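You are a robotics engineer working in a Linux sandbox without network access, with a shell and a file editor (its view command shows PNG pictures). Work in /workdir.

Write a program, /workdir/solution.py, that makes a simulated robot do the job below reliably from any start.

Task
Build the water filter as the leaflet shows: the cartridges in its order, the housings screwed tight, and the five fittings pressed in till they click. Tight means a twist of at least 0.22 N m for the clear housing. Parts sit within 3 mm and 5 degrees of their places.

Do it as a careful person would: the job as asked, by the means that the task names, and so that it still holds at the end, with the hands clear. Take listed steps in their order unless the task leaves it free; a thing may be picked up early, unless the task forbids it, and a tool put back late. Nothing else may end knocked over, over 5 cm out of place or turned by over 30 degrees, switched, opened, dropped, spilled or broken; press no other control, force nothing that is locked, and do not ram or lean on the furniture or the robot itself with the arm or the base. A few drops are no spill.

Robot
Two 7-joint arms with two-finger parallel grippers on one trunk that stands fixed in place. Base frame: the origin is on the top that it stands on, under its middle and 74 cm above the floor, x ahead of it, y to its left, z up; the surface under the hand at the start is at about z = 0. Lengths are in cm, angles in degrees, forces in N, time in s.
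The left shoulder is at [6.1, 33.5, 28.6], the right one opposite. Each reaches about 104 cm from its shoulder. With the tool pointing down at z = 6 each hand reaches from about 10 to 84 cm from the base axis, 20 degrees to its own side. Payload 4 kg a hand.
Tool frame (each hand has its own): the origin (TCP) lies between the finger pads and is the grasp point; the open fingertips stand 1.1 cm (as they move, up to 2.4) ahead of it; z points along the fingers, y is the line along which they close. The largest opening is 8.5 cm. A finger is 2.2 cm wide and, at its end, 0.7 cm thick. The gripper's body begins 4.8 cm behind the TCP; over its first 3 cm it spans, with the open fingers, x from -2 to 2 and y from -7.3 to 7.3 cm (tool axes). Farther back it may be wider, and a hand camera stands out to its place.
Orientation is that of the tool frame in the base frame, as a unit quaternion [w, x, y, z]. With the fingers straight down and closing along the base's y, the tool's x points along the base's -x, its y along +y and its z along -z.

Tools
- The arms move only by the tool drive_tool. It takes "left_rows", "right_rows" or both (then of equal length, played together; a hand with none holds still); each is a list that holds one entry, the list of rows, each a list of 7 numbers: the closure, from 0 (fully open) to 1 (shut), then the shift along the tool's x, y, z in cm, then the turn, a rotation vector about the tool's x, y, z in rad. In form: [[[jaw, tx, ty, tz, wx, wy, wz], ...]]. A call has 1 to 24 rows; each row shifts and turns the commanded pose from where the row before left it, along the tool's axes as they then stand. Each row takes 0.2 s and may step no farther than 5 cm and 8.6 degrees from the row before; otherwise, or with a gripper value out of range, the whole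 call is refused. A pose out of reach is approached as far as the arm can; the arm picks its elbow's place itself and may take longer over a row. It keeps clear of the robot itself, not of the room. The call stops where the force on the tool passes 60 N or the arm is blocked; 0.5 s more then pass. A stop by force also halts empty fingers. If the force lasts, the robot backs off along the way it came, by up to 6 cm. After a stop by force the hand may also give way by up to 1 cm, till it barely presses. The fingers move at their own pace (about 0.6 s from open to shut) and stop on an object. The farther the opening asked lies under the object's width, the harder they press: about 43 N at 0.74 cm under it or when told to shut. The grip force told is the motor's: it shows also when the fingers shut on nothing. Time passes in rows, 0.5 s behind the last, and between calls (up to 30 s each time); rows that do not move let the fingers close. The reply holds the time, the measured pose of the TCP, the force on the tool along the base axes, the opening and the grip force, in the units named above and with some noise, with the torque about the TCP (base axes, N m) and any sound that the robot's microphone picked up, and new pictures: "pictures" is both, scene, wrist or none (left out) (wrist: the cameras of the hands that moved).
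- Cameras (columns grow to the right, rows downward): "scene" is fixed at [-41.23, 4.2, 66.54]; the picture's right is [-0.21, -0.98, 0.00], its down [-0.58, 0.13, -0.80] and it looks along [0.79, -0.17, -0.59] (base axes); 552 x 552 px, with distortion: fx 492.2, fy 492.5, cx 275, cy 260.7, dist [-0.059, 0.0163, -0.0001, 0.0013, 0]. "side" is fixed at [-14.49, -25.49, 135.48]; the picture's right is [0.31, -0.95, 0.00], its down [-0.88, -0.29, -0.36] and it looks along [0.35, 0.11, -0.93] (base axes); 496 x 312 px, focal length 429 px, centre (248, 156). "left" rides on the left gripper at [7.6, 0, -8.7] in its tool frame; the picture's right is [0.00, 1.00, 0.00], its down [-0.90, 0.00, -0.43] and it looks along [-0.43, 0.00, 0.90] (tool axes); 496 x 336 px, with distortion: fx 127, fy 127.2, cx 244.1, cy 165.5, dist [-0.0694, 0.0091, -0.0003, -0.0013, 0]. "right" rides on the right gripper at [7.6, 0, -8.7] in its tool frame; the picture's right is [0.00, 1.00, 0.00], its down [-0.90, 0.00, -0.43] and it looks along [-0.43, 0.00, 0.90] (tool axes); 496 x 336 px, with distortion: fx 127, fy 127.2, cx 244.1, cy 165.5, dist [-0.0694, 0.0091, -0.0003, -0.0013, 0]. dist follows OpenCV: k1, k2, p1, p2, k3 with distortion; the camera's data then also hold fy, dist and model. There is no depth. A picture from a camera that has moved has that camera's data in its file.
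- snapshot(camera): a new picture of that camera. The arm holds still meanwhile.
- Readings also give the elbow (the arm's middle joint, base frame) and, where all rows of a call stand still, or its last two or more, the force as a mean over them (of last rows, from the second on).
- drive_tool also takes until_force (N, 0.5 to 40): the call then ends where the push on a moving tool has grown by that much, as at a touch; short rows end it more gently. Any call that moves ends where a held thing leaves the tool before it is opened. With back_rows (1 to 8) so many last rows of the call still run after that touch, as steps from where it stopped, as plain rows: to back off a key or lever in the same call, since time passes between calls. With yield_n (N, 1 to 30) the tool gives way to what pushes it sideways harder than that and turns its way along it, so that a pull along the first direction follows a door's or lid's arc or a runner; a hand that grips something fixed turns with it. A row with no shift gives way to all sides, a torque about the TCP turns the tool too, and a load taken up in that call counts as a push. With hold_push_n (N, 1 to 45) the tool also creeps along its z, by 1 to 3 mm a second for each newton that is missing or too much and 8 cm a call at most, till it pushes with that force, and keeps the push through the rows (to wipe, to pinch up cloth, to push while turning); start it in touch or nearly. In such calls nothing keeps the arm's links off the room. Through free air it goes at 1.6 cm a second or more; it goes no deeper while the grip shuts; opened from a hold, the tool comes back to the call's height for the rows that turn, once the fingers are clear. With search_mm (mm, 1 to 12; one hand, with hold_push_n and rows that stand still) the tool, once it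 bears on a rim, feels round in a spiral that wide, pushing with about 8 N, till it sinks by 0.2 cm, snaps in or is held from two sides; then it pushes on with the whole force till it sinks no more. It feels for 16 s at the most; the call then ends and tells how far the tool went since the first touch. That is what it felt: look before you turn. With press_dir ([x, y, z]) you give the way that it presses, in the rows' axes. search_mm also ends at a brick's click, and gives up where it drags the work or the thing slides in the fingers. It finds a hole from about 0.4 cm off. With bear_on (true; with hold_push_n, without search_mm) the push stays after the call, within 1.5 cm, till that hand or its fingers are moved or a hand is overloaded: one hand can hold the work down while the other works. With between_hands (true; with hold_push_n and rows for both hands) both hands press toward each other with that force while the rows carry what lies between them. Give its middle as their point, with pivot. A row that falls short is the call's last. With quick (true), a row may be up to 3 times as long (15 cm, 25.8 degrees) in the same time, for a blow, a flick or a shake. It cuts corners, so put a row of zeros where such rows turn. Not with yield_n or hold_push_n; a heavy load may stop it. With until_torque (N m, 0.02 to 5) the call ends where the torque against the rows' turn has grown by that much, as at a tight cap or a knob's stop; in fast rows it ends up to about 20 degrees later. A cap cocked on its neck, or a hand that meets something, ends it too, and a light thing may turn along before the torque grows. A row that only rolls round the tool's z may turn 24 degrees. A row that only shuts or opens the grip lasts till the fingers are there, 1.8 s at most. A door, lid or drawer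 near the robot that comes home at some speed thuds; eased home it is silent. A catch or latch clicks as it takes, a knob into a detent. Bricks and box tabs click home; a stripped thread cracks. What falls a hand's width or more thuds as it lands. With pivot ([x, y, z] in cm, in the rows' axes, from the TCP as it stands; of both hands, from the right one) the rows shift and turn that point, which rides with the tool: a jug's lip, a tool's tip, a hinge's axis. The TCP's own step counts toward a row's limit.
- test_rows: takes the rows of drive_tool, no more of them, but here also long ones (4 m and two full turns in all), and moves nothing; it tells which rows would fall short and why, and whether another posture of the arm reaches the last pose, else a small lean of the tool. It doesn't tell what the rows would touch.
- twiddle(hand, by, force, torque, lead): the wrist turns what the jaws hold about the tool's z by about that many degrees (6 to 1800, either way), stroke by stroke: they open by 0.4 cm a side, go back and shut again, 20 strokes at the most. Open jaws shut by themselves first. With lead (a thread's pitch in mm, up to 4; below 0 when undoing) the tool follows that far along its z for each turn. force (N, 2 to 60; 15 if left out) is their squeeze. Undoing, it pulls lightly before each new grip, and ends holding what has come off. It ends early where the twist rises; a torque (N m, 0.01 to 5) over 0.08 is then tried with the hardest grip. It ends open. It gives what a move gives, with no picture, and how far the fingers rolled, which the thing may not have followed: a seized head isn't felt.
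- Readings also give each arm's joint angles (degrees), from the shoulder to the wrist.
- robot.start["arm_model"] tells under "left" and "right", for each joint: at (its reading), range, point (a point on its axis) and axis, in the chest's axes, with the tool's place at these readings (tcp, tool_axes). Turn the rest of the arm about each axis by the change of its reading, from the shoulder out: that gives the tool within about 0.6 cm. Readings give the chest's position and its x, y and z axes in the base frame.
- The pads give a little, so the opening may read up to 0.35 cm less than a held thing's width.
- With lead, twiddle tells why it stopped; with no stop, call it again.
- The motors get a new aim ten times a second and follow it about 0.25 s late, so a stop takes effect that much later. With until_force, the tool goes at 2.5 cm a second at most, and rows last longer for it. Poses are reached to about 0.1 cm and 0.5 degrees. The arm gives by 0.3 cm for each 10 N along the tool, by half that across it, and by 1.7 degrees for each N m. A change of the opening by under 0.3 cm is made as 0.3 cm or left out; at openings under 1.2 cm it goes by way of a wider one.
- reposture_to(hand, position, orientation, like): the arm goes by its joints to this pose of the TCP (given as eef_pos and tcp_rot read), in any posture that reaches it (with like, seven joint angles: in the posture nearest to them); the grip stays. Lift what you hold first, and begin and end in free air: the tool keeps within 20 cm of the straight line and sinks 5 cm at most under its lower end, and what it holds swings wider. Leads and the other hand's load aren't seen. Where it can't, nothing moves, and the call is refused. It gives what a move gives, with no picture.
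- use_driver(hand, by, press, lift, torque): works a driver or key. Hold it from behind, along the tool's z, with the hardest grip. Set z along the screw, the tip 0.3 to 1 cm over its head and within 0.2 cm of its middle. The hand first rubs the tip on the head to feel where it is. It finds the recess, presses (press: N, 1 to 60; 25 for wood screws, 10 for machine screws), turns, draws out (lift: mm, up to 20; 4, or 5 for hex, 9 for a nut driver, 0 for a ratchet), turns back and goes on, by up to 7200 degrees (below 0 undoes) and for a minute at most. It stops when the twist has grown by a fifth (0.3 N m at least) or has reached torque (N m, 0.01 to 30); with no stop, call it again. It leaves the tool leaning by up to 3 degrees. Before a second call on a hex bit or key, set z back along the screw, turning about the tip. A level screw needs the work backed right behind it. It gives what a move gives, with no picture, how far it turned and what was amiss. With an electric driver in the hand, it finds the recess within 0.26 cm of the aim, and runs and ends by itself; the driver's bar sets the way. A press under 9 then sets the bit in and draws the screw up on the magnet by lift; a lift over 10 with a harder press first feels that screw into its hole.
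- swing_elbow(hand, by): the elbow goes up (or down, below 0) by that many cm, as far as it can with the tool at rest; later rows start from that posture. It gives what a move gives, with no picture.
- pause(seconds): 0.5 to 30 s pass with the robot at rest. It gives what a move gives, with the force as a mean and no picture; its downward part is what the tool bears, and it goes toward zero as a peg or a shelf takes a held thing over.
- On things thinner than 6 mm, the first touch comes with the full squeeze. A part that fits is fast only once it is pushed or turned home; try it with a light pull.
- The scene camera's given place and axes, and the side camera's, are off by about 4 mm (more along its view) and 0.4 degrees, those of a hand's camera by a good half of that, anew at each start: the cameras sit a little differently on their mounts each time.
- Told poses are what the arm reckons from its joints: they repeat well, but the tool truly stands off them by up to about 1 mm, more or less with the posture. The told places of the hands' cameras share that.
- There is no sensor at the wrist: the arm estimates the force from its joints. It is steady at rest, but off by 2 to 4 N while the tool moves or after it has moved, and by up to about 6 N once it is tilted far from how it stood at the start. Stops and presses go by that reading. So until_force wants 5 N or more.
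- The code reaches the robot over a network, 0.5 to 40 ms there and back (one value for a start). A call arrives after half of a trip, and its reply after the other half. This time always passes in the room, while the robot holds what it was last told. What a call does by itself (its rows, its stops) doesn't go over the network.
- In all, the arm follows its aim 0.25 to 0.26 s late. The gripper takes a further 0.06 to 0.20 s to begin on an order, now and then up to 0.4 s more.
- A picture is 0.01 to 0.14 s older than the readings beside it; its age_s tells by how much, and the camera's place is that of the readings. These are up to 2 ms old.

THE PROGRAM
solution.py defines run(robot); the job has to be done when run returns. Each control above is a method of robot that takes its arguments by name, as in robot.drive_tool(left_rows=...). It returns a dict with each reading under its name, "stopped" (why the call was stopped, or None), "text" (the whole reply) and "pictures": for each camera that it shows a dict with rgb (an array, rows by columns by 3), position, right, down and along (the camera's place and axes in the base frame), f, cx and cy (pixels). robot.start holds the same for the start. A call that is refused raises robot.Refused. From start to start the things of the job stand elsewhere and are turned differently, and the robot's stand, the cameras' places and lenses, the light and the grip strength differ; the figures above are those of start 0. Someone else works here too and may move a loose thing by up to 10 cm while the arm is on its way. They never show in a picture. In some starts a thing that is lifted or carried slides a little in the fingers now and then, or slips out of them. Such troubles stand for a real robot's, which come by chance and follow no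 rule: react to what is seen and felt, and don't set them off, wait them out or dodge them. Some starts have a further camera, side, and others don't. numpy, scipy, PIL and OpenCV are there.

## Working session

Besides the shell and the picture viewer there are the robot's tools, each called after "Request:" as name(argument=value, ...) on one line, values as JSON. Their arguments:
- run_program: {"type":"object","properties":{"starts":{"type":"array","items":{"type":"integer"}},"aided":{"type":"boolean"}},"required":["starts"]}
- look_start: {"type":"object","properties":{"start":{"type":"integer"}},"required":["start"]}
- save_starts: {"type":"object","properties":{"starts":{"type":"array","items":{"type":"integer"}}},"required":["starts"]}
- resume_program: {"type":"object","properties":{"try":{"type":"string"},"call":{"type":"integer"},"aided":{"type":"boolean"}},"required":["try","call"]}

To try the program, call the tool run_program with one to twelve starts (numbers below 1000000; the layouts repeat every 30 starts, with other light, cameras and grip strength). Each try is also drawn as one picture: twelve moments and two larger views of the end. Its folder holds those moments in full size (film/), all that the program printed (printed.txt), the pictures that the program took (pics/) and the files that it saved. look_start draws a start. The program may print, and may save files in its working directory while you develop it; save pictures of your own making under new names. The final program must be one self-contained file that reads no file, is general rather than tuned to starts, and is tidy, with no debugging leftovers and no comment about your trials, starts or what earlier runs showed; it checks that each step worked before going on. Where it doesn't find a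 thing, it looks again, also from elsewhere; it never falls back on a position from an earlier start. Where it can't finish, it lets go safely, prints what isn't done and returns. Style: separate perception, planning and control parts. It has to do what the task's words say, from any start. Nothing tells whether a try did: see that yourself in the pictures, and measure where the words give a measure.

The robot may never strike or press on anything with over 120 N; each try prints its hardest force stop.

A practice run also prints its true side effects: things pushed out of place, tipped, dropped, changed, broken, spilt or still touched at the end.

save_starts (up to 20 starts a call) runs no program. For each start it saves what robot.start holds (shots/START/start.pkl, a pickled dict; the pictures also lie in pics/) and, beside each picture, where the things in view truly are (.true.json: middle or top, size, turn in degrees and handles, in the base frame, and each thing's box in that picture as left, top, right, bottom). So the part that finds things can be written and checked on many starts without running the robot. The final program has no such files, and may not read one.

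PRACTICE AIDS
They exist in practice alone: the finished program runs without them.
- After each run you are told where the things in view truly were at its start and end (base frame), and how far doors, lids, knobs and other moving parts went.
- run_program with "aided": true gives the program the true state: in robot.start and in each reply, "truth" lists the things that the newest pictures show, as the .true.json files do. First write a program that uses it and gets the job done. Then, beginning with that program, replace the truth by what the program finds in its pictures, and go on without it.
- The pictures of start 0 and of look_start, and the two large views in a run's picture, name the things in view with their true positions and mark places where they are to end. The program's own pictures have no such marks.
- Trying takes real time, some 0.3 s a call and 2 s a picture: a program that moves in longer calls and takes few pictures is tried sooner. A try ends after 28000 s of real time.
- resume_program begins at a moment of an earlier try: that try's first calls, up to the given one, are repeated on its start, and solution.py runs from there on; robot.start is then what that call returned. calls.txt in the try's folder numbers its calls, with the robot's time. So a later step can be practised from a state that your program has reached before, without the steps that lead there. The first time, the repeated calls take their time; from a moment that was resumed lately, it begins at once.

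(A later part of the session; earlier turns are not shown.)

```bash
cd /workdir/dev; wc -l src/*; cat opts.json; cat src/j_builder.py
```

```text
   120 src/a_common.py
   250 src/b_models.py
   158 src/c_robot.py
   555 src/d_perception.py
   265 src/e_motion.py
   171 src/f_world.py
   308 src/fg_grips.py
   113 src/g_rig.py
   192 src/h_pilot.py
   212 src/i_scout.py
   496 src/j_builder.py
    32 src/k_run.py
  2872 total
{"rounds":8,"goon":1,"loud":0}
class Builder:
    """Takes the parts to their seats, makes them fast and checks them."""

    ROUNDS = 12
    TOUCH, MOST_PUSH, TIGHT = 7.0, 52.0, 0.42

    def __init__(self, rig, pilot, scout, world):
        self.rig, self.pilot, self.scout, self.world = rig, pilot, scout, world
        self.current, self.widths, self.clicks_before, self.pressed_along = None, {}, 0, np.zeros(3)

    def install(self, seat):
        """Works on one seat till its part is fast. After a mishap it clears up and goes on from what it finds."""
        for arm in self.rig.arms.values():
            arm.dead_ends.clear()
        for _ in range(self.ROUNDS):
            try:
                self.clear_up()
                if seat.thing is None:
                    self.bring(seat)
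                if seat.thing is not None:
                    self.fasten(seat)
                    seat.done = True
                    return
            except (Trouble, ValueError, IndexError) as trouble:
                print(f"{seat.name}: {trouble}")
                self.current = self.current if not isinstance(trouble, NoWay) else None
                isinstance(trouble, Trouble) or print(__import__("traceback").format_exc()[-500:])  #DBG

    def clear_up(self):
        """Frees the hands: what they still hold is put down on the bench, and what they lost is looked for."""
        rig, pilot = self.rig, self.pilot
        for hand, thing in pilot.held.items():
            if thing is not None and self.holding(hand):
                rig.shift(hand, stance_of(self.world, replace(thing, at=pilot.held_pose(hand))).rise * EZ)
                try:
                    self.put_aside(hand)
                except NoWay as trouble:
                    print(f"the {thing.kind} stays in the hand: {trouble}")
            elif thing is not None:
                thing.at, pilot.held[hand] = pilot.held_pose(hand), None
                pilot.bumps.clear()
                rig.shift(hand, 5 * EZ)
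                self.scout.look_for(thing)
        while pilot.bumps:
            self.scout.look_around(pilot.bumps.pop())

    def finish(self):
        """Leaves nothing in the hands: what finds no better place is lowered where it is."""
        try:
            self.clear_up()
        finally:
            for hand in HANDS:
                if self.pilot.held[hand] is not None:
                    self.rig.shift(hand, (0.2 - self.rig.tip_height(hand)) * EZ, step=0.4, until_force=self.TOUCH)
                    self.let_go(hand, self.widths[hand])

    def holding(self, hand):
        return abs(self.rig.opening(hand) - self.widths[hand]) < min(0.5, 0.6 * self.widths[hand])

    # ---- taking a part

    def choose(self, seat):
        """The loose part that is easiest to bring to the seat; one that is already under way comes first."""
        world = self.world
        if not world.loose(seat.kind):
            self.scout.survey()
        things = [self.current] if self.current in world.loose(seat.kind) else world.loose(seat.kind)
        for direct_only in (True, False):
            offers = [(plan_move(self.rig.arms, world, thing, seat, direct_only), thing) for thing in things]
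            offers = [offer for offer in offers if offer[0]]
            if offers:
                move, self.current = min(offers, key=lambda offer: offer[0].costs[0])
                return self.current, move
        self.current = None
        for thing in things:
            self.scout.locate(thing, least=2)
        raise Trouble("no grip is free" if things else "it can't be found")

    def bring(self, seat):
        """Takes a part to its seat, or to a stop-over on the way there."""
        if not any(self.pilot.held.values()):
            thing, move = self.choose(seat)
            move = self.take(thing, seat, move)
            if move.stopover:
                return self.put_down(move.hand, [move.stopover])
        self.insert(max(HANDS, key=lambda hand: self.pilot.held[hand] is not None), seat)

    def take(self, thing, seat, move):
        """Measures a part from close by and grips it. Gives the move as it stands after these looks."""
        rig, pilot = self.rig, self.pilot
        thing.eyes.append(apply(way_out(thing.at @ move.tools[0], move.widths[0]), CAMERA_AT))
        views, doubted = self.scout.locate(thing, (move.hand,), opening=move.openings[0]), False
        for _ in range(4):
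            move, planned = plan_move(rig.arms, self.world, thing, seat), thing.at
            if move is None:
                raise Trouble("no grip is free")
            tools = planned @ move.tools
            tails = np.stack([tools, shifted(tools, stance_of(self.world, thing).rise * EZ)], 1)
            k = self.come_before(move.hand, tools, move.costs, move.widths, move.openings, tails)
            views = views[-2:] + [pilot.view(move.hand)]
            if not (self.scout.measure(thing, views) and self.scout.still_there(thing, views[-1]) or doubted):
                views, doubted = self.scout.locate(thing, least=2), True
                continue
            if thing.kind != "tap" and (thing.kind not in FACES or lean(planned) > 10 * DEG):
                thing.at = thing.at @ spun(heading((inverse(thing.at) @ planned)[:3, 0]))
            if norm(apply(thing.at, thing.shape.hull) - apply(planned, thing.shape.hull)).max() < 0.5:
                LOG(f"    take {thing.kind} {move.hand} cost {move.costs[k]:.1f} pitch {np.degrees(np.arccos(-move.tools[k][2, 2])):.0f} width {move.widths[k]} open {move.openings[k]:.1f} via {move.stopover and move.stopover.at[:3, 3]}")  #DBG
                self.close_in(move.hand, thing.at @ move.tools[k])
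                if thing.kind == "seal":
                    rig.shift(move.hand, 0.4 * rig.tool(move.hand)[:3, 2], step=0.1, until_force=5)
                self.grasp(move.hand, thing, move.tools[k], move.widths[k])
                self.lift(move.hand, stance_of(self.world, thing).rise)
                return move
        raise Trouble("the part's place stays unsure")

    def come_before(self, hand, tools, costs, widths, openings, tails):
        """Brings the open hand before the best of these tool poses and tells which that is."""
        k = self.pilot.go(hand, way_out(tools, widths), costs, tails, openings[0])
        if abs(self.rig.opening(hand) - openings[k]) > 0.15:
            self.rig.grip(hand, openings[k])
        return k

    def close_in(self, hand, goal):
        """Moves along the fingers to the goal; backs out if they meet something on the way."""
        rig, start = self.rig, self.rig.tool(hand)
        depth = (goal - start)[:3, 3] @ goal[:3, 2]
        rig.line(hand, goal @ pose((0.3 - depth) * EZ))
        for short, step in ((1.2, 0.5), (0.0, 0.25)):
            if rig.line(hand, goal @ pose(-short * EZ), step=step, until_force=self.TOUCH + 1)["stopped"]:
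                break
        if norm((rig.tool(hand) - goal)[:3, 3]) > 0.3:
            rig.line(hand, start)
            rig.arms[hand].dead_ends.append(rig.arms[hand].wrist(goal[None]))
            raise Trouble("the fingers met something")

    def grasp(self, hand, thing, grip, width):
        """Closes the fingers. The pads set the part square between them; the rest is as it was measured."""
        rig = self.rig
        self.widths[hand] = width
        rig.grip(hand, 0.0)
        LOG(f"    grasp width {rig.opening(hand):.2f} of {width:.2f} error {(inverse(thing.at @ grip) @ rig.tool(hand))[:3, 3]} force {rig.force(hand)} grip {rig.state[hand + '_grip_force']}")  #DBG
        if not self.holding(hand):
            self.let_go(hand, width)
            raise Trouble("the grip missed")
        offset = inverse(rig.tool(hand)) @ thing.at @ grip
        squared = pose(offset[:3, 3] * [1, 0, 1], about(EY, to_rotvec(offset[:3, :3])[1]))
        self.pilot.held[hand], self.pilot.in_hand[hand] = thing, squared @ inverse(grip)
        thing.built = False

    def lift(self, hand, height):
        reply = self.rig.shift(hand, height * EZ, step=1.2)
        if reply["stopped"] or not self.holding(hand):
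            raise Trouble("the part slipped as it was lifted")

    def let_go(self, hand, width, opening=None):
        """Opens the fingers and draws them back. What they held stays where it is."""
        rig, thing = self.rig, self.pilot.held[hand]
        if thing is not None:
            thing.at, self.pilot.held[hand] = self.pilot.held_pose(hand), None
        rig.grip(hand, opening or width + 1.0)
        rig.line(hand, way_out(rig.tool(hand), width), step=1.5)

    # ---- setting a part down

    def carry(self, hand, stance):
        """Takes the held part to just over a stance, turned about its axis as suits the arm."""
        rig, width = self.rig, self.widths[hand]
        spins = np.arange(30) * 12 * DEG
        tools = np.tile(spun(spins) @ inverse(self.pilot.in_hand[hand]), (2, 1, 1, 1))
        grips = Grips(tools, np.outer([0, 5], np.ones(30)), np.full(2, width), width + np.array([1.6, 0.8]))
        solids = self.pilot.solids(hand)
        for raised in (0, 0.15, 0.3, 0.55, 1.0):
            higher = replace(stance, at=shifted(stance.at, raised * EZ), tilt=np.pi)
            costs = stance_costs(rig.arms[hand], solids, grips, higher)
            if np.isfinite(costs).any():
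                break
        costs = costs + facing_cost(stance.faces, spins)
        order = np.argsort(costs.min(0))[:min(16, np.isfinite(costs.min(0)).sum())]
        if not len(order):
            raise NoWay("the hand has no room there")
        tools = stance.at @ tools[0, order]
        k = self.pilot.go(hand, shifted(tools, stance.rise * EZ), costs.min(0)[order], tools[:, None])
        return grips.openings[costs[:, order[k]].argmin()]

    def sink(self, hand, height, floor, step=0.2, aside=np.zeros(3)):
        """Lowers the held part's origin to a height, as far as the fingertips allow. Tells whether it touched."""
        drop = min(self.pilot.held_pose(hand)[2, 3] - height, self.rig.tip_height(hand) - floor)
        if drop < 0.03:
            return False
        stopped = self.rig.shift(hand, aside - drop * EZ, step=step, until_force=self.TOUCH)["stopped"]
        if not self.holding(hand):
            raise Trouble("the part slipped out")
        return bool(stopped)

    def put_down(self, hand, stances):
        """Sets the held part on the bench in the first of these stances that the arm can get to."""
        thing = self.pilot.held[hand]
        for stance in stances:
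            try:
                opening = self.carry(hand, stance)
            except NoWay:
                continue
            self.check_grip(hand, self.pilot.view(hand))
            self.rig.line(hand, self.squared_up(hand, shifted(stance.at, 3.0 * EZ)))
            low = apply(stance.at, thing.shape.hull)[:, 2].min()
            if not self.sink(hand, stance.at[2, 3] + 0.6, stance.floor, 0.5):
                self.sink(hand, stance.at[2, 3] - low - 0.3, stance.floor)
            self.let_go(hand, self.widths[hand], opening)
            thing.at = shifted(thing.at, -apply(thing.at, thing.shape.hull)[:, 2].min() * EZ)
            return
        raise NoWay("there is no place to put it down")

    def put_aside(self, hand):
        thing = replace(self.pilot.held[hand], at=self.pilot.held_pose(hand))
        self.put_down(hand, (stance for rest in rests_on_the_way(thing.kind) for stance in
                             stopovers(self.world, self.pilot.solids(), [self.rig.arms[hand]], thing, rest, 6)))

    def squared_up(self, hand, at):
        """The tool's pose that puts the held part's origin and axis on those of a pose, with the least turn."""
        now = self.pilot.held_pose(hand)
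        return pose(at[:3, 3], swing(now[:3, 2], at[:3, 2]) @ now[:3, :3]) @ inverse(self.pilot.in_hand[hand])

    def check_grip(self, hand, view):
        """Finds in the hand's own picture whether the part has slid or swung between the pads."""
        pilot, tool, shape = self.pilot, self.rig.tool(hand), self.pilot.held[hand].shape
        pads = apply(tool, (tip_reach(self.widths[hand]) - 0.6) * EZ)
        at = pilot.held_pose(hand)
        sideways = 0.2 * (pilot.held[hand].kind == "knob")
        same, support = fit(shape, at, [view], [0, sideways, 0, 0, 0, 0], tool[:3, :3], pads, (2, 1.5))
        slid, better = same, support
        for reaches in ((2.5, 1.5), (7, 4, 2.5, 1.5)):
            found, met = fit(shape, same, [view], [0.15, 0, 0.6, 0, 0.15, 0], tool[:3, :3], pads, reaches)
            slid, better = (found, met) if met > 1.35 * better + 0.05 else (slid, better)
        change = inverse(tool @ pose(apply(inverse(tool), pads))) @ slid @ inverse(at) @ tool @ pose(apply(inverse(tool), pads))  #DBG
        LOG(f"    in hand {support:.2f} free {better:.2f} change {change[:3, 3]} pitch {np.degrees(to_rotvec(change[:3, :3])[1]):.1f} width {self.rig.opening(hand)}")  #DBG
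        pilot.in_hand[hand] = inverse(tool) @ slid

    def insert(self, hand, seat):
        """Measures the seat, lines the held part up over it and lowers it in."""
        rig, pilot, scout, world = self.rig, self.pilot, self.scout, self.world
        thing, fitting = pilot.held[hand], FITS[seat.kind]
        self.clicks_before, self.pressed_along = rig.clicks, np.zeros(3)
        for _ in range(3):
            views = scout.pair(world.pose_of(seat, fitting.entry)[:3, 3], 16, (hand,))
            self.check_grip(hand, views[-1])
            scout.track_manifold(views)
            opening = self.carry(hand, seat_stance(world, seat))
            views.append(pilot.view(hand))
            self.check_grip(hand, views[-1])
            if scout.track_manifold(views[-1:]) < 0.6:
                break
        scout.track_manifold(views)
        self.thread_on(hand, seat, scout.mouth(seat, views))
        seat.thing, thing.built, thing.at = thing, True, pilot.held_pose(hand)
        if seat.kind != "housing":
            self.let_go(hand, self.widths[hand], opening)

    def thread_on(self, hand, seat, mouth):
        """Lowers the held part through its seat's mouth to where it is let go."""
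        rig, fitting, foot = self.rig, FITS[seat.kind], lambda: self.pilot.held_pose(hand)[:3, 3]
        bottom = fitting.home + 0.3 if seat.kind in PORTS else fitting.release - 0.3
        rig.line(hand, self.squared_up(hand, pose(mouth + (fitting.entry + 1.4) * EZ)))
        for height in (fitting.entry + 0.9, fitting.entry + 0.4):
            self.sink(hand, height, fitting.fingers, 0.5, (mouth - foot()) * [1, 1, 0])
        LOG(f"    lined up {(foot() - mouth)} lean {np.degrees(lean(self.pilot.held_pose(hand))):.1f}")  #DBG
        aside, chances = (mouth - foot()) * [1, 1, 0], Chances(mouth)
        inside = fitting.home + 0.5 if seat.kind in PORTS else max(fitting.entry - 0.45, fitting.release + 0.2)
        for tries_left in (3, 2, 1, 0):
            touched = self.sink(hand, max(fitting.entry - 0.8, bottom), fitting.fingers, 0.15, aside)
            LOG(f"    entered {touched} {(foot() - mouth)} force {rig.force(hand)}")  #DBG
            held_up = touched or rig.tip_height(hand) > fitting.fingers + 0.2
            if not held_up or foot()[2] < inside + 0.25 * (seat.kind in PORTS and not touched):
                break
            if not tries_left:
                raise Trouble("it doesn't find the way onto its seat")
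            self.feel_for_mouth(hand, seat, chances)
            aside = np.zeros(3)
        if seat.kind not in PORTS:
            aside = (self.world.pose_of(seat, 0.0)[:3, 3] - mouth) * (fitting.mouth is TUBE_END)
            self.sink(hand, fitting.release + 0.6, fitting.fingers, 0.45, aside)
        touched = self.sink(hand, bottom, fitting.fingers)
        LOG(f"    down {foot() - self.world.pose_of(seat, 0.0)[:3, 3]} force {rig.force(hand)} tips {rig.tip_height(hand):.2f}")  #DBG
        if foot()[2] > (min(fitting.release + 0.8, fitting.drop) if touched else fitting.drop):
            raise Trouble("it doesn't go down onto its seat")

    def feel_for_mouth(self, hand, seat, chances):
        """The part bears on a rim. It feels round for the way in, but hops on a tube, which would sway along."""
        rig, foot = self.rig, lambda: self.pilot.held_pose(hand)[:3, 3]
        if FITS[seat.kind].mouth is not TUBE_END:
            rig.stand(hand, 3, hold_push_n=10, search_mm=4, press_dir=(-rig.tool(hand)[2, :3]).tolist())
            if norm((foot() - chances.centre)[:2]) > 0.6:
                raise Trouble("it has slid off its seat")
            return
        drift, level = np.zeros(3), foot()[2]
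        chances.rule_out(foot())
        rig.shift(hand, 0.7 * EZ)
        origin, aim = shifted(rig.tool(hand), -foot()), foot()
        for _ in range(25):
            here, there = aim * [1, 1, 0], chances.likeliest() - drift
            hop = [aim] + [place + (level + height) * EZ for place, height in (
                (here, 0.45), (here, 0.45), (there, 0.45), (there, 0.2), (there, 0.0), (there, -0.15), (there, -0.3))]
            stopped, aim = rig.drive(hand, shifted(origin, np.array(hop)))["stopped"], hop[-1]
            LOG(f"    hop {_} aim {(there - chances.centre)[:2]} landed {(foot() - chances.centre)} force {rig.force(hand)[2]}")  #DBG
            if stopped or not self.holding(hand):
                raise Trouble("the part slipped on the tube's end")
            if foot()[2] < level - 0.15:
                return
            chances.rule_out(foot())
            drift += 0.3 * ((foot() - there) * [1, 1, 0] - drift)
            level = foot()[2]

    # ---- making a part fast

    def fasten(self, seat):
        if seat.kind == "housing":
            self.screw(seat)
        elif seat.kind in PORTS:
            self.click_in(seat)
        elif seat.kind != "seal" or not any(self.press(seat) and self.scout.sits(seat) for _ in range(4)):
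            self.inspect(seat)

    def inspect(self, seat, views=()):
        """Checks in pictures that the part is on its seat. If it isn't, it counts as loose again."""
        thing, axis = seat.thing, self.world.pose_of(seat, 0.0)[:2, 3]
        seated, seen = self.scout.confirm(seat, list(views))
        if seated:
            return
        if seen and norm(thing.at[:2, 3] - axis) < 0.8 and not plan_move(self.rig.arms, self.world, thing, seat):
            raise Trouble("it sits askew")
        seat.thing, thing.built = None, False
        if not seen:
            self.scout.look_for(thing)
        raise Trouble("it isn't on its seat")

    def click_in(self, seat):
        """Turns a fitting as the leaflet shows and presses it till it clicks."""
        if seat.kind in FACES:
            self.face(seat)
        if self.rig.clicks == self.clicks_before:
            self.press(seat)
        self.inspect(seat)
        if self.rig.clicks == self.clicks_before:
            raise Trouble("no click was heard")

    def reach_for(self, thing, grips, stances, extra=0.0):
        """Brings a hand round a part, or onto it, in a grip that suits all these stances of the part."""
        offers = []
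        for hand in HANDS:
            solids = self.world.solids(without=[thing]) + [Balls(self.rig.arms[other(hand)].column, 0.5)]
            costs = extra + np.max([stance_costs(self.rig.arms[hand], solids, grips, stance) for stance in stances], 0)
            trip = 0.03 * norm(self.rig.tool(hand)[:3, 3] - thing.centre)
            offers.append((costs.min(initial=np.inf) + trip, hand, costs))
        least, hand, costs = min(offers, key=lambda offer: offer[0])
        if not np.isfinite(least):
            raise NoWay("no hand has room there")
        g, a = np.unravel_index(np.argsort(costs, None)[:min(20, np.isfinite(costs).sum())], costs.shape)
        tails = np.stack([stance.at @ grips.tools[g, a] for stance in stances], 1)
        k = self.come_before(hand, tails[:, 0], costs[g, a], grips.widths[g], grips.openings[g], tails)
        self.close_in(hand, tails[k, 0])
        return hand, grips.tools[g[k], a[k]], grips.widths[g[k]]

    def face(self, seat):
        """Turns a fitting that stands loose in its port till it faces as the leaflet shows."""
        rig, world, thing, faces, fitting = self.rig, self.world, seat.thing, FACES[seat.kind], FITS[seat.kind]
        for _ in range(6):
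            views = self.scout.pair(apply(thing.at, min(thing.shape.hull[:, 2].max(), 8.0) * EZ), 14)
            self.inspect(seat, views)
            thing.at = facing(seat.kind, thing.at, views)
            angle = -wrap(faces * world.spin_of(thing)) / faces
            LOG(f"    face {seat.kind} off by {np.degrees(angle):.1f}")  #DBG
            if rig.clicks > self.clicks_before:
                return
            if seat.kind == "tap" and abs(angle) < 15 * DEG and self.square_spout(seat) or abs(angle) < 1.8 * DEG:
                return
            start = Stance(world.pose_of(seat, fitting.home + 0.15) @ spun(world.spin_of(thing)), fitting.fingers, 0.0)
            grips = shortlist(grips_of(seat.kind), start, start)
            for share in (1, 0.6, 0.35, 0.2):
                stances = [replace(start, at=start.at @ spun(a))
                           for a in np.linspace(0, share * angle, 2 + int(abs(share * angle) / (25 * DEG)))]
                try:
                    hand, grip, width = self.reach_for(thing, grips, stances)
                except NoWay:
                    continue
                self.grasp(hand, replace(thing, at=start.at), grip, width)
                turn = start.at @ spun(np.linspace(0, share * angle, 12)) @ inverse(start.at)
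                rig.drive(hand, resample(turn @ rig.tool(hand)))
                thing.at = self.pilot.held_pose(hand)
                self.let_go(hand, width)
                break

    def square_spout(self, seat):
        """Shuts the fingers on the tap's spout, which turns it square to the pads. Tells whether a hand got there."""
        stance = Stance(self.world.pose_of(seat, FITS["tap"].home + 0.15), 0.0, 0.0)
        try:
            hand, grip, width = self.reach_for(seat.thing, spout_grips(), [stance])
        except NoWay:
            return False
        self.grasp(hand, replace(seat.thing, at=stance.at), grip, width)
        self.let_go(hand, width, width + 2.5)
        seat.thing.at = stance.at
        return True

    def press(self, seat):
        """Pushes a part home with the fingertips, harder step by step. Tells whether it got there."""
        rig, thing, fitting, ring = self.rig, seat.thing, FITS[seat.kind], seat.kind == "seal"
        grips = presses_of(seat.kind)
        spin = spun(self.world.spin_of(thing))
        above, home = (self.world.pose_of(seat, z) @ spin for z in (fitting.release + 0.6, fitting.home))
        again = 12 * np.abs((home @ grips.tools)[..., :3, 1] @ self.pressed_along)
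        stances = [Stance(at, 0.0, 0.0) for at in (above, shifted(above if ring else home, 0.3 * EZ))]
        hand, grip, width = self.reach_for(thing, grips, stances, again)
        start, goal = rig.tool(hand), home @ grip
        self.pressed_along = start[:3, 1]
        rig.line(hand, shifted(goal, -0.3 * EZ), step=0.2, until_force=self.TOUCH)
        idle, most = rig.force(hand)[2], 36.0 if ring else self.MOST_PUSH
        for step in range(14):
            push, off = rig.force(hand)[2] - idle, (rig.tool(hand) - goal)[:3, 3]
            LOG(f"    press push {push:.0f} off {off} w {rig.opening(hand)} clicks {rig.clicks - self.clicks_before}")  #DBG
            spread = rig.opening(hand) - width
            arrived = off[2] < 0.12 and push > 10 and spread < 0.3 if ring else rig.clicks > self.clicks_before
            if arrived or push > most - 3 or off[2] < -0.45 or spread > 0.55:
                break
            down, along = min(7 if ring else 11, most - push) * -EZ, rig.tool(hand)[:3, 2]
            aim = shifted(rig.tool(hand), 0.02 * (down + (down @ along) * along) - 0.7 * off * [1, 1, 0])
            wiggle = ring * (push > 10) * (-1) ** (step // 2) * 7 * DEG
            if rig.line(hand, turned(aim, about(EZ, wiggle), home[:3, 3]))["stopped"]:
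                break
        rig.shift(hand, (0.04 * rig.force(hand)[2] + 0.2) * EZ)
        if ring:
            rig.grip(hand, width + 1.6)
        rig.shift(hand, max((start - rig.tool(hand))[2, 3], 0.3) * EZ)
        rig.line(hand, way_out(start, width), step=1.5)
        return arrived

    def screw(self, seat):
        """Runs a housing down its thread and tightens it. One that doesn't get down is unscrewed and taken off."""
        rig, pilot, thing, fitting = self.rig, self.pilot, seat.thing, FITS[seat.kind]
        hand = next((hand for hand in HANDS if pilot.held[hand] is thing), None)
        if hand is None:
            stance = Stance(self.world.pose_of(seat, thing.at[2, 3]), fitting.fingers, 0.0, DEG)
            hand, _, self.widths[hand] = self.reach_for(thing, shortlist(grips_of("housing"), stance, stance), [stance])
        width, pilot.held[hand] = self.widths[hand], None
        for _ in range(3):
            stopped = rig.call("twiddle", hand=hand, by=1200, force=25, torque=0.15, lead=3)["stopped"]
            if stopped:
                break
        tight = bool(stopped) and rig.opening(hand) > width and self.tighten(hand, width)
        if rig.opening(hand) < width / 2:
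            seat.thing, thing.built, pilot.held[hand] = None, False, thing
            raise Trouble("it has left the fingers")
        rig.grip(hand, width + 0.8)
        thing.at = self.world.pose_of(seat, self.feel_level(hand, fitting.home + LID_TOP) - LID_TOP)
        high = thing.at[2, 3] > fitting.home + 0.35
        LOG(f"    housing tight {tight} foot {thing.at[2, 3]:.2f}")  #DBG
        if high and (tight or not stopped):
            rig.call("twiddle", hand=hand, by=-1300, force=45, lead=-3)
            rig.grip(hand, 0.0)
            if self.holding(hand):
                seat.thing, thing.built, pilot.held[hand] = None, False, thing
                pilot.in_hand[hand] = inverse(rig.tool(hand)) @ self.world.pose_of(seat, rig.tip_height(hand) - 9.8)
                raise Trouble("it doesn't run down its thread")
        self.let_go(hand, width)
        if high or not tight:
            raise Trouble("it isn't down and tight")

    def feel_level(self, hand, expected):
        """Lowers the fingertips till they touch, and lifts them again. Gives the height of the touch."""
        rig = self.rig
        rig.shift(hand, (expected - 0.6 - rig.tip_height(hand)) * EZ, step=0.12, until_force=self.TOUCH)
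        level = rig.tip_height(hand)
        rig.shift(hand, 0.6 * EZ)
        return level

    def tighten(self, hand, width):
        """Turns in small steps till the twist is well over what counts as tight; a push keeps the manifold still."""
        rig, arm = self.rig, self.rig.arms[hand]

        def roll(angle):
            rig.drive(hand, spun(np.linspace(0, angle, int(abs(angle) / ROW_ROLL) + 2)))
            return rig.twist(hand)

        for _ in range(4):
            spare = arm.limits[6, 1] - rig.joints(hand)[6] * np.sign(arm.axes[6].sum())
            roll(min(spare - 80 * DEG, 0) - 20 * DEG)
            idle, twists = np.mean([roll(4 * DEG) for _ in range(5)]), [0.0, 0.0]
            rig.grip(hand, 0.0)
            if not self.holding(hand):
                break
            rig.shift(hand, -1.0 * EZ)
            while len(twists) < 14 and np.mean(twists[-3:]) < self.TIGHT:
                twists.append(roll(4 * DEG) - idle)
            LOG(f"    twists {np.array(twists[2:])} idle {idle:.2f} force {rig.force(hand)}")  #DBG
            rig.shift(hand, 1.0 * EZ, opening=width + 1.5)
            if np.mean(twists[-3:]) > 0.7 * self.TIGHT:
                return True
        return False
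```

```bash
cd /workdir/dev; cat src/i_scout.py; cat src/k_run.py
```

```text
class Scout:
    """Finds and measures things, taking the cameras to where they are needed."""

    SURVEY_SPOTS = ((44, 20), (44, -15), (15, -20), (12, 20), (-14, -20), (-16, 20), (-43, -15), (-43, 20))

    def __init__(self, rig, pilot, world):
        self.rig, self.pilot, self.world = rig, pilot, world

    def glance(self, target, distance, hands=HANDS, **wishes):
        """One view in a list, or none if no camera gets there."""
        try:
            return [self.pilot.look(target, distance, hands, **wishes)]
        except NoWay:
            return []

    def pair(self, target, distance, hands=HANDS):
        """Views of a point from two sides."""
        views = [self.pilot.look(target, distance, hands)]
        return views + self.glance(target, distance, hands, earlier=[views[0].eye])

    def calibrate_cameras(self):
        """Shows the manifold to each hand's camera from four sides, which tells how that sits on its mount."""
        rig, world, views = self.rig, self.world, []
        spots = box_points(BENCH_LOW, BENCH_HIGH - [0, 20], 2.5)
        rig.bench = apply(world.room, np.c_[spots, np.zeros(len(spots))])
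        line = apply(world.manifold, np.linspace((-13, -1, 3.5), (13, -1, 3.5), 14))
        for hand in HANDS:
            target = line[np.abs(norm((line - rig.arms[hand].shoulder)[:, :2]) - 44).argmin()]
            yaws = yaw_and_tilt(rig.tool(hand))[0] + np.copysign(np.arange(4) * np.pi / 2, rig.joints(hand)[6])
            for yaw in yaws:
                views += self.glance(target, 22, (hand,), yaw=yaw)
        self.track_manifold(views[-2:])
        at = fit(MANIFOLD, world.manifold, views, [1, 1, 0, 0, 0, 0.05], reaches=(6, 4))[0]
        world.manifold = calibrate(MANIFOLD, at, views, rig.mounts)
        return views

    def survey(self, views=()):
        """Looks over the whole bench for the leaflet, the racks and the parts that aren't known."""
        world, views = self.world, list(views)
        for spot in self.SURVEY_SPOTS:
            views += self.glance(apply(world.room, (*spot, 0.0)), 28)
        if not world.surveyed:
            world.leaflet = find_leaflet(views, world.leaflet)
        self.take_stock(views, world.surveyed)
        world.surveyed = True

    def look_around(self, centre, radius=14.0):
        """Takes stock again where something has been moved or has fallen."""
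        target = centre * [1, 1, 0] + 2 * EZ
        views = self.glance(target, 24)
        views += self.glance(target, 24, earlier=[view.eye for view in views])
        if views:
            self.take_stock(views, True, centre, radius)

    def look_for(self, thing):
        """Looks for a part round its last place, and then all over the bench."""
        self.world.things.remove(thing)
        missing = self.world.missing(thing.kind)
        self.look_around(thing.centre)
        if self.world.missing(thing.kind) >= missing:
            self.survey()

    def take_stock(self, views, anywhere, centre=None, radius=None):
        """Brings the world up to date from the views. While parts are missing it adds views of doubtful spots."""
        world, visited = self.world, []
        if world.surveyed:
            self.track_manifold(views)
        plan = world.plan_of(views, centre, radius)
        world.racks = find_racks(plan, world.open_bench(plan), world.racks if world.surveyed else {})
        for thing in world.loose():
            near = best_views(views, thing.centre, 3)
            if near and near[0].scale(thing.centre) > 3.5 and settle(thing.kind, thing.at, near)[1] < 0.13:
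                world.things.remove(thing)
        for _ in range(8 if centre is None else 2):
            doubtful = world.take_stock(plan)
            doubtful = world.take_stock(plan, True) if anywhere else doubtful
            if not any(map(world.missing, KIT)):
                break
            coverage = cv2.blur(plan.coverage(), (7, 7))
            poor = plan.peaks(np.where(world.in_reach(plan, self.rig.arms), 1 / (1 + coverage), 0), 9, 12, 0)
            targets = [thing.centre for thing in doubtful[:3]] + [plan.points[cell].astype(float) for cell in poor]
            for target in targets:
                if all(norm(target - earlier) > 4 for earlier in visited):
                    visited.append(target)
                    views = views + self.glance(target, 20)
                    break
            plan = world.plan_of(views, centre, radius)
        for thing in doubtful if anywhere else ():
            near = best_views(views, thing.centre, 3)
            if near and world.missing(thing.kind):
                thing.at, score = tumble(thing.kind, thing.at, near, 1.5)
                LOG(f"    tumble {thing.kind} {score:.2f} at {thing.centre} lean {np.degrees(lean(thing.at)):.0f}")  #DBG
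                if score > SURE[thing.kind] + 0.11 and world.has_room_for(thing):
                    world.things.append(thing)

    def read_leaflet(self):
        """The order of the cartridges from the gauge's end."""
        target, readings, eyes = apply(self.world.leaflet @ LEAFLET_LEAN, CARTRIDGE_DRAWINGS[1]), [], []
        for distance in (18, 18, 24, 14):
            for view in self.glance(target, distance, earlier=eyes[-1:]):
                eyes.append(view.eye)
                readings.append(read_cartridges(view, self.world.leaflet))
                if readings[-1][1] > 0.25:
                    return readings[-1][0]
        order, clearness = max(readings, key=lambda reading: reading[1], default=(None, 0))
        if clearness < 0.1:
            raise Trouble("the leaflet can't be read")
        return order

    def track_manifold(self, views):
        """Follows the manifold, which stands loose. Tells how far it has gone."""
        world, shape = self.world, self.world.assembly()
        at, support = fit(shape, world.manifold, views, [0.5, 0.5, 0, 0, 0, 0.02], reaches=(5, 3, 1.5))
        LOG(f"    manifold support {support:.2f} moved {apply(inverse(world.manifold), at[:3, 3])[:2]} {np.degrees(heading((inverse(world.manifold) @ at)[:3, 0])):.2f}")  #DBG
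        if support < 0.18:
            guess = find_manifold(views + [self.rig.view("scene")])[0]
            found, better = fit(shape, guess, views, [1, 1, 0, 0, 0, 0.05], reaches=(7, 4, 3, 1.5))
            at = found if better > 1.5 * support + 0.05 else at if support > 0.1 else world.manifold
        gone = norm(apply(at, shape.a) - apply(world.manifold, shape.a)).max()
        world.move_manifold(at)
        return gone

    def mouth(self, seat, views):
        """The point, at the bench's level, over which a part has to be lowered to meet its seat."""
        world, shape = self.world, FITS[seat.kind].mouth
        at = world.pose_of(seat, 0.0)
        if shape is TUBE_END:
            tubes = [thing for thing in world.things if thing.built and thing.kind == "tube"]
            tube = min(tubes, key=lambda thing: norm(thing.centre - at[:3, 3]))
            at[:2, 3] = apply(tube.at, (0, 0, TUBE_TOP - PLATE_TOP))[:2]
        if shape is not None:
            found, support = fit(shape, at, views, [0.4, 0.4, 0, 0, 0, 0], reaches=(4, 2.5, 1.5))
            LOG(f"    mouth support {support:.2f} off axis {apply(inverse(world.pose_of(seat, 0.0)), found[:3, 3])[:2]} singles", *[(lambda f: f"{(f[0] - found)[:2, 3]}{f[1]:.2f}")(fit(shape, found, [v], [0.4, 0.4, 0, 0, 0, 0], reaches=(2, 1.5))) for v in views])  #DBG
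            if support < 0.12:
                raise Trouble("its seat can't be made out")
            at = shifted(at, ramp(support, 0.1, 0.3) * (found - at)[:3, 3])
        return at[:3, 3]

    def measure(self, thing, views):
        """Finds a part's pose round its last place, at rest or leaning. Tells whether it was made out."""
        world, kind = self.world, thing.kind
        plan = world.plan_of(views, thing.centre, 3.0)
        near = norm((plan.points - thing.centre)[..., :2]) < 3.0
        floors = [(z, cells & near, rests) for z, cells, rests in world.floors(plan, kind, [thing])]
        at, score = (leaning if kind == "tap" else settle)(kind, thing.at, views)
        finds = [(at, 1.1 * score)] + search(kind, plan, floors, 2)
        at, score = best_of(finds)
        if len(views) > 1:
            if kind == "tap" or abs(np.sin(2 * lean(at))) > 0.1:
                at = match(kind, at, views, [0.3, 0.3, 0.2, 0.08, 0.08, 0.08], (3, 2, 1.5))[0]
            free, better = best_of(leaning(kind, guess, views) for guess, _ in finds[:5])
            LOG(f"    leaning {better:.2f} lean {np.degrees(lean(free)):.0f} {'TAKEN' * bool(better > 1.35 * score + 0.05)}")  #DBG
            at, score = (free, better) if better > 1.35 * score + 0.05 else (at, score)
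        LOG(f"    locate {kind} score {score:.2f} newest {match(kind, at, views[-1:], np.zeros(6), (1.5,))[1]:.2f} lean {np.degrees(lean(at)):.0f} at {apply(at, thing.shape.middle)} moved {apply(at, thing.shape.middle) - thing.centre}")  #DBG
        if score > SURE[kind]:
            thing.at = facing(kind, at, views)
        return score > SURE[kind]

    def locate(self, thing, hands=HANDS, least=1, **wishes):
        """Looks at a part from ever new sides till it is made out. If it isn't, it is looked for and the step ends."""
        views = []
        for _ in range(3):
            views += self.glance(thing.centre, 16, hands, earlier=thing.eyes[-3:], **wishes)
            thing.eyes += [view.eye for view in views[-1:]]
            if len(views) >= least and self.measure(thing, views):
                return views
        if views:
            self.look_for(thing)
            raise Trouble("the part is no longer where it was")
        return views

    def still_there(self, thing, view):
        return match(thing.kind, thing.at, [view], np.zeros(6), (1.5,))[1] > 0.4 * SURE[thing.kind]

    def on_seat(self, seat, views):
        """The pose in which the part would sit on its seat, and how well the pictures agree."""
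        kind, sway = seat.kind, 0.05 * (seat.kind in ("tube", "tap"))
        self.track_manifold(views)
        home, shape = self.world.pose_of(seat, FITS[kind].home), SEATED.get(kind, seat.thing.shape)
        at, slack = home @ spun(self.world.spin_of(seat.thing)), [0.02 if sway else 0.3] * 2 + [0, sway, sway, 0]
        at, score = scored(shape, facing(kind, at, views) if kind == "tap" else at, views, slack, pivot=home[:3, 3])
        if PORT_LOOKS.get(kind) == MARKS[kind]:
            bore = Shape([drum(PORT_TOP - 0.05, PORT_TOP, 0.35, PORT_LOOKS[kind])])
            LOG(f"    bore covered {likeness(bore, self.world.pose_of(seat, 0.0), views):.2f}")  #DBG
            score *= ramp(likeness(bore, self.world.pose_of(seat, 0.0), views), 0.5, 0.8)
        LOG(f"    inspect {kind} score {score:.2f} off {(at - home)[:3, 3]} lean {np.degrees(lean(at)):.1f}")  #DBG
        return at, score * (norm((at - home)[:3, 3]) < 0.4)

    def sits(self, seat, views=None):
        """Whether the pictures, or else one new picture, clearly show the part on its seat."""
        thing, home = seat.thing, self.world.pose_of(seat, FITS[seat.kind].home)
        at, score = self.on_seat(seat, views or [self.pilot.look(apply(home, thing.shape.middle), 17)])
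        sure = score > (0.33 if seat.kind == "seal" else 0.22)
        thing.at = at if sure else thing.at
        return sure

    def confirm(self, seat, views):
        """Whether the part is on its seat, and whether it is seen at all. In doubt other poses are weighed too."""
        thing, home = seat.thing, self.world.pose_of(seat, FITS[seat.kind].home)
        target = apply(home, thing.shape.middle)
        views = views or [self.pilot.look(target, 17)]
        for _ in range(2):
            if self.sits(seat, views):
                return True, True
            views = views + self.glance(target, 15, earlier=[view.eye for view in views])
        at, score = self.on_seat(seat, views)
        other_pose, other_score = tumble(seat.kind, at, views)
        apart = cdist(apply(at, thing.shape.hull), apply(other_pose, thing.shape.hull)).min(1).max()
        LOG(f"    confirm {score:.2f} against {other_score:.2f} apart {apart:.2f} at {(inverse(home) @ other_pose)[:3, 3]} lean {np.degrees(lean(other_pose)):.0f}")  #DBG
        seated = score > 0.1 and (apart < 0.65 or other_score < 1.3 * score + 0.05)
        thing.at = at if seated else other_pose
        return seated, seated or other_score > SURE[seat.kind]
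def first_look(rig):
    """The manifold's pose, from the pictures of the start or else from new ones with the hands raised."""
    views = [rig.view(camera, picture) for camera, picture in rig.robot.start["pictures"].items()]
    for _ in range(3):
        at, score = find_manifold(views)
        LOG(f"manifold score {score:.2f}")  #DBG
        if score > 0.35:
            return at
        for hand in HANDS:
            rig.line(hand, turned(shifted(rig.tool(hand), 5 * EZ), about(EZ, -0.8), rig.tool(hand)[:3, 3]))
        views = [rig.view(camera) for camera in rig.robot.start["pictures"]]
    raise Trouble("the manifold can't be found")


def run(robot):
    rig, seats = Rig(robot), []
    try:
        world = World(first_look(rig))
        pilot = Pilot(rig, world)
        scout = Scout(rig, pilot, world)
        builder = Builder(rig, pilot, scout, world)
        scout.survey(scout.calibrate_cameras())
        seats = seats_in_order(scout.read_leaflet())
        for seat in seats:
            builder.install(seat)
            if seat.thing is None and seat.kind not in PORTS:
                break
        builder.finish()
    except Trouble as trouble:
        print(f"Stopped: {trouble}.")
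    undone = [seat.name for seat in seats if not seat.done] if seats else ["the whole filter"]
    print(f"Not done: {', '.join(undone)}." if undone else "The filter is built.")
```

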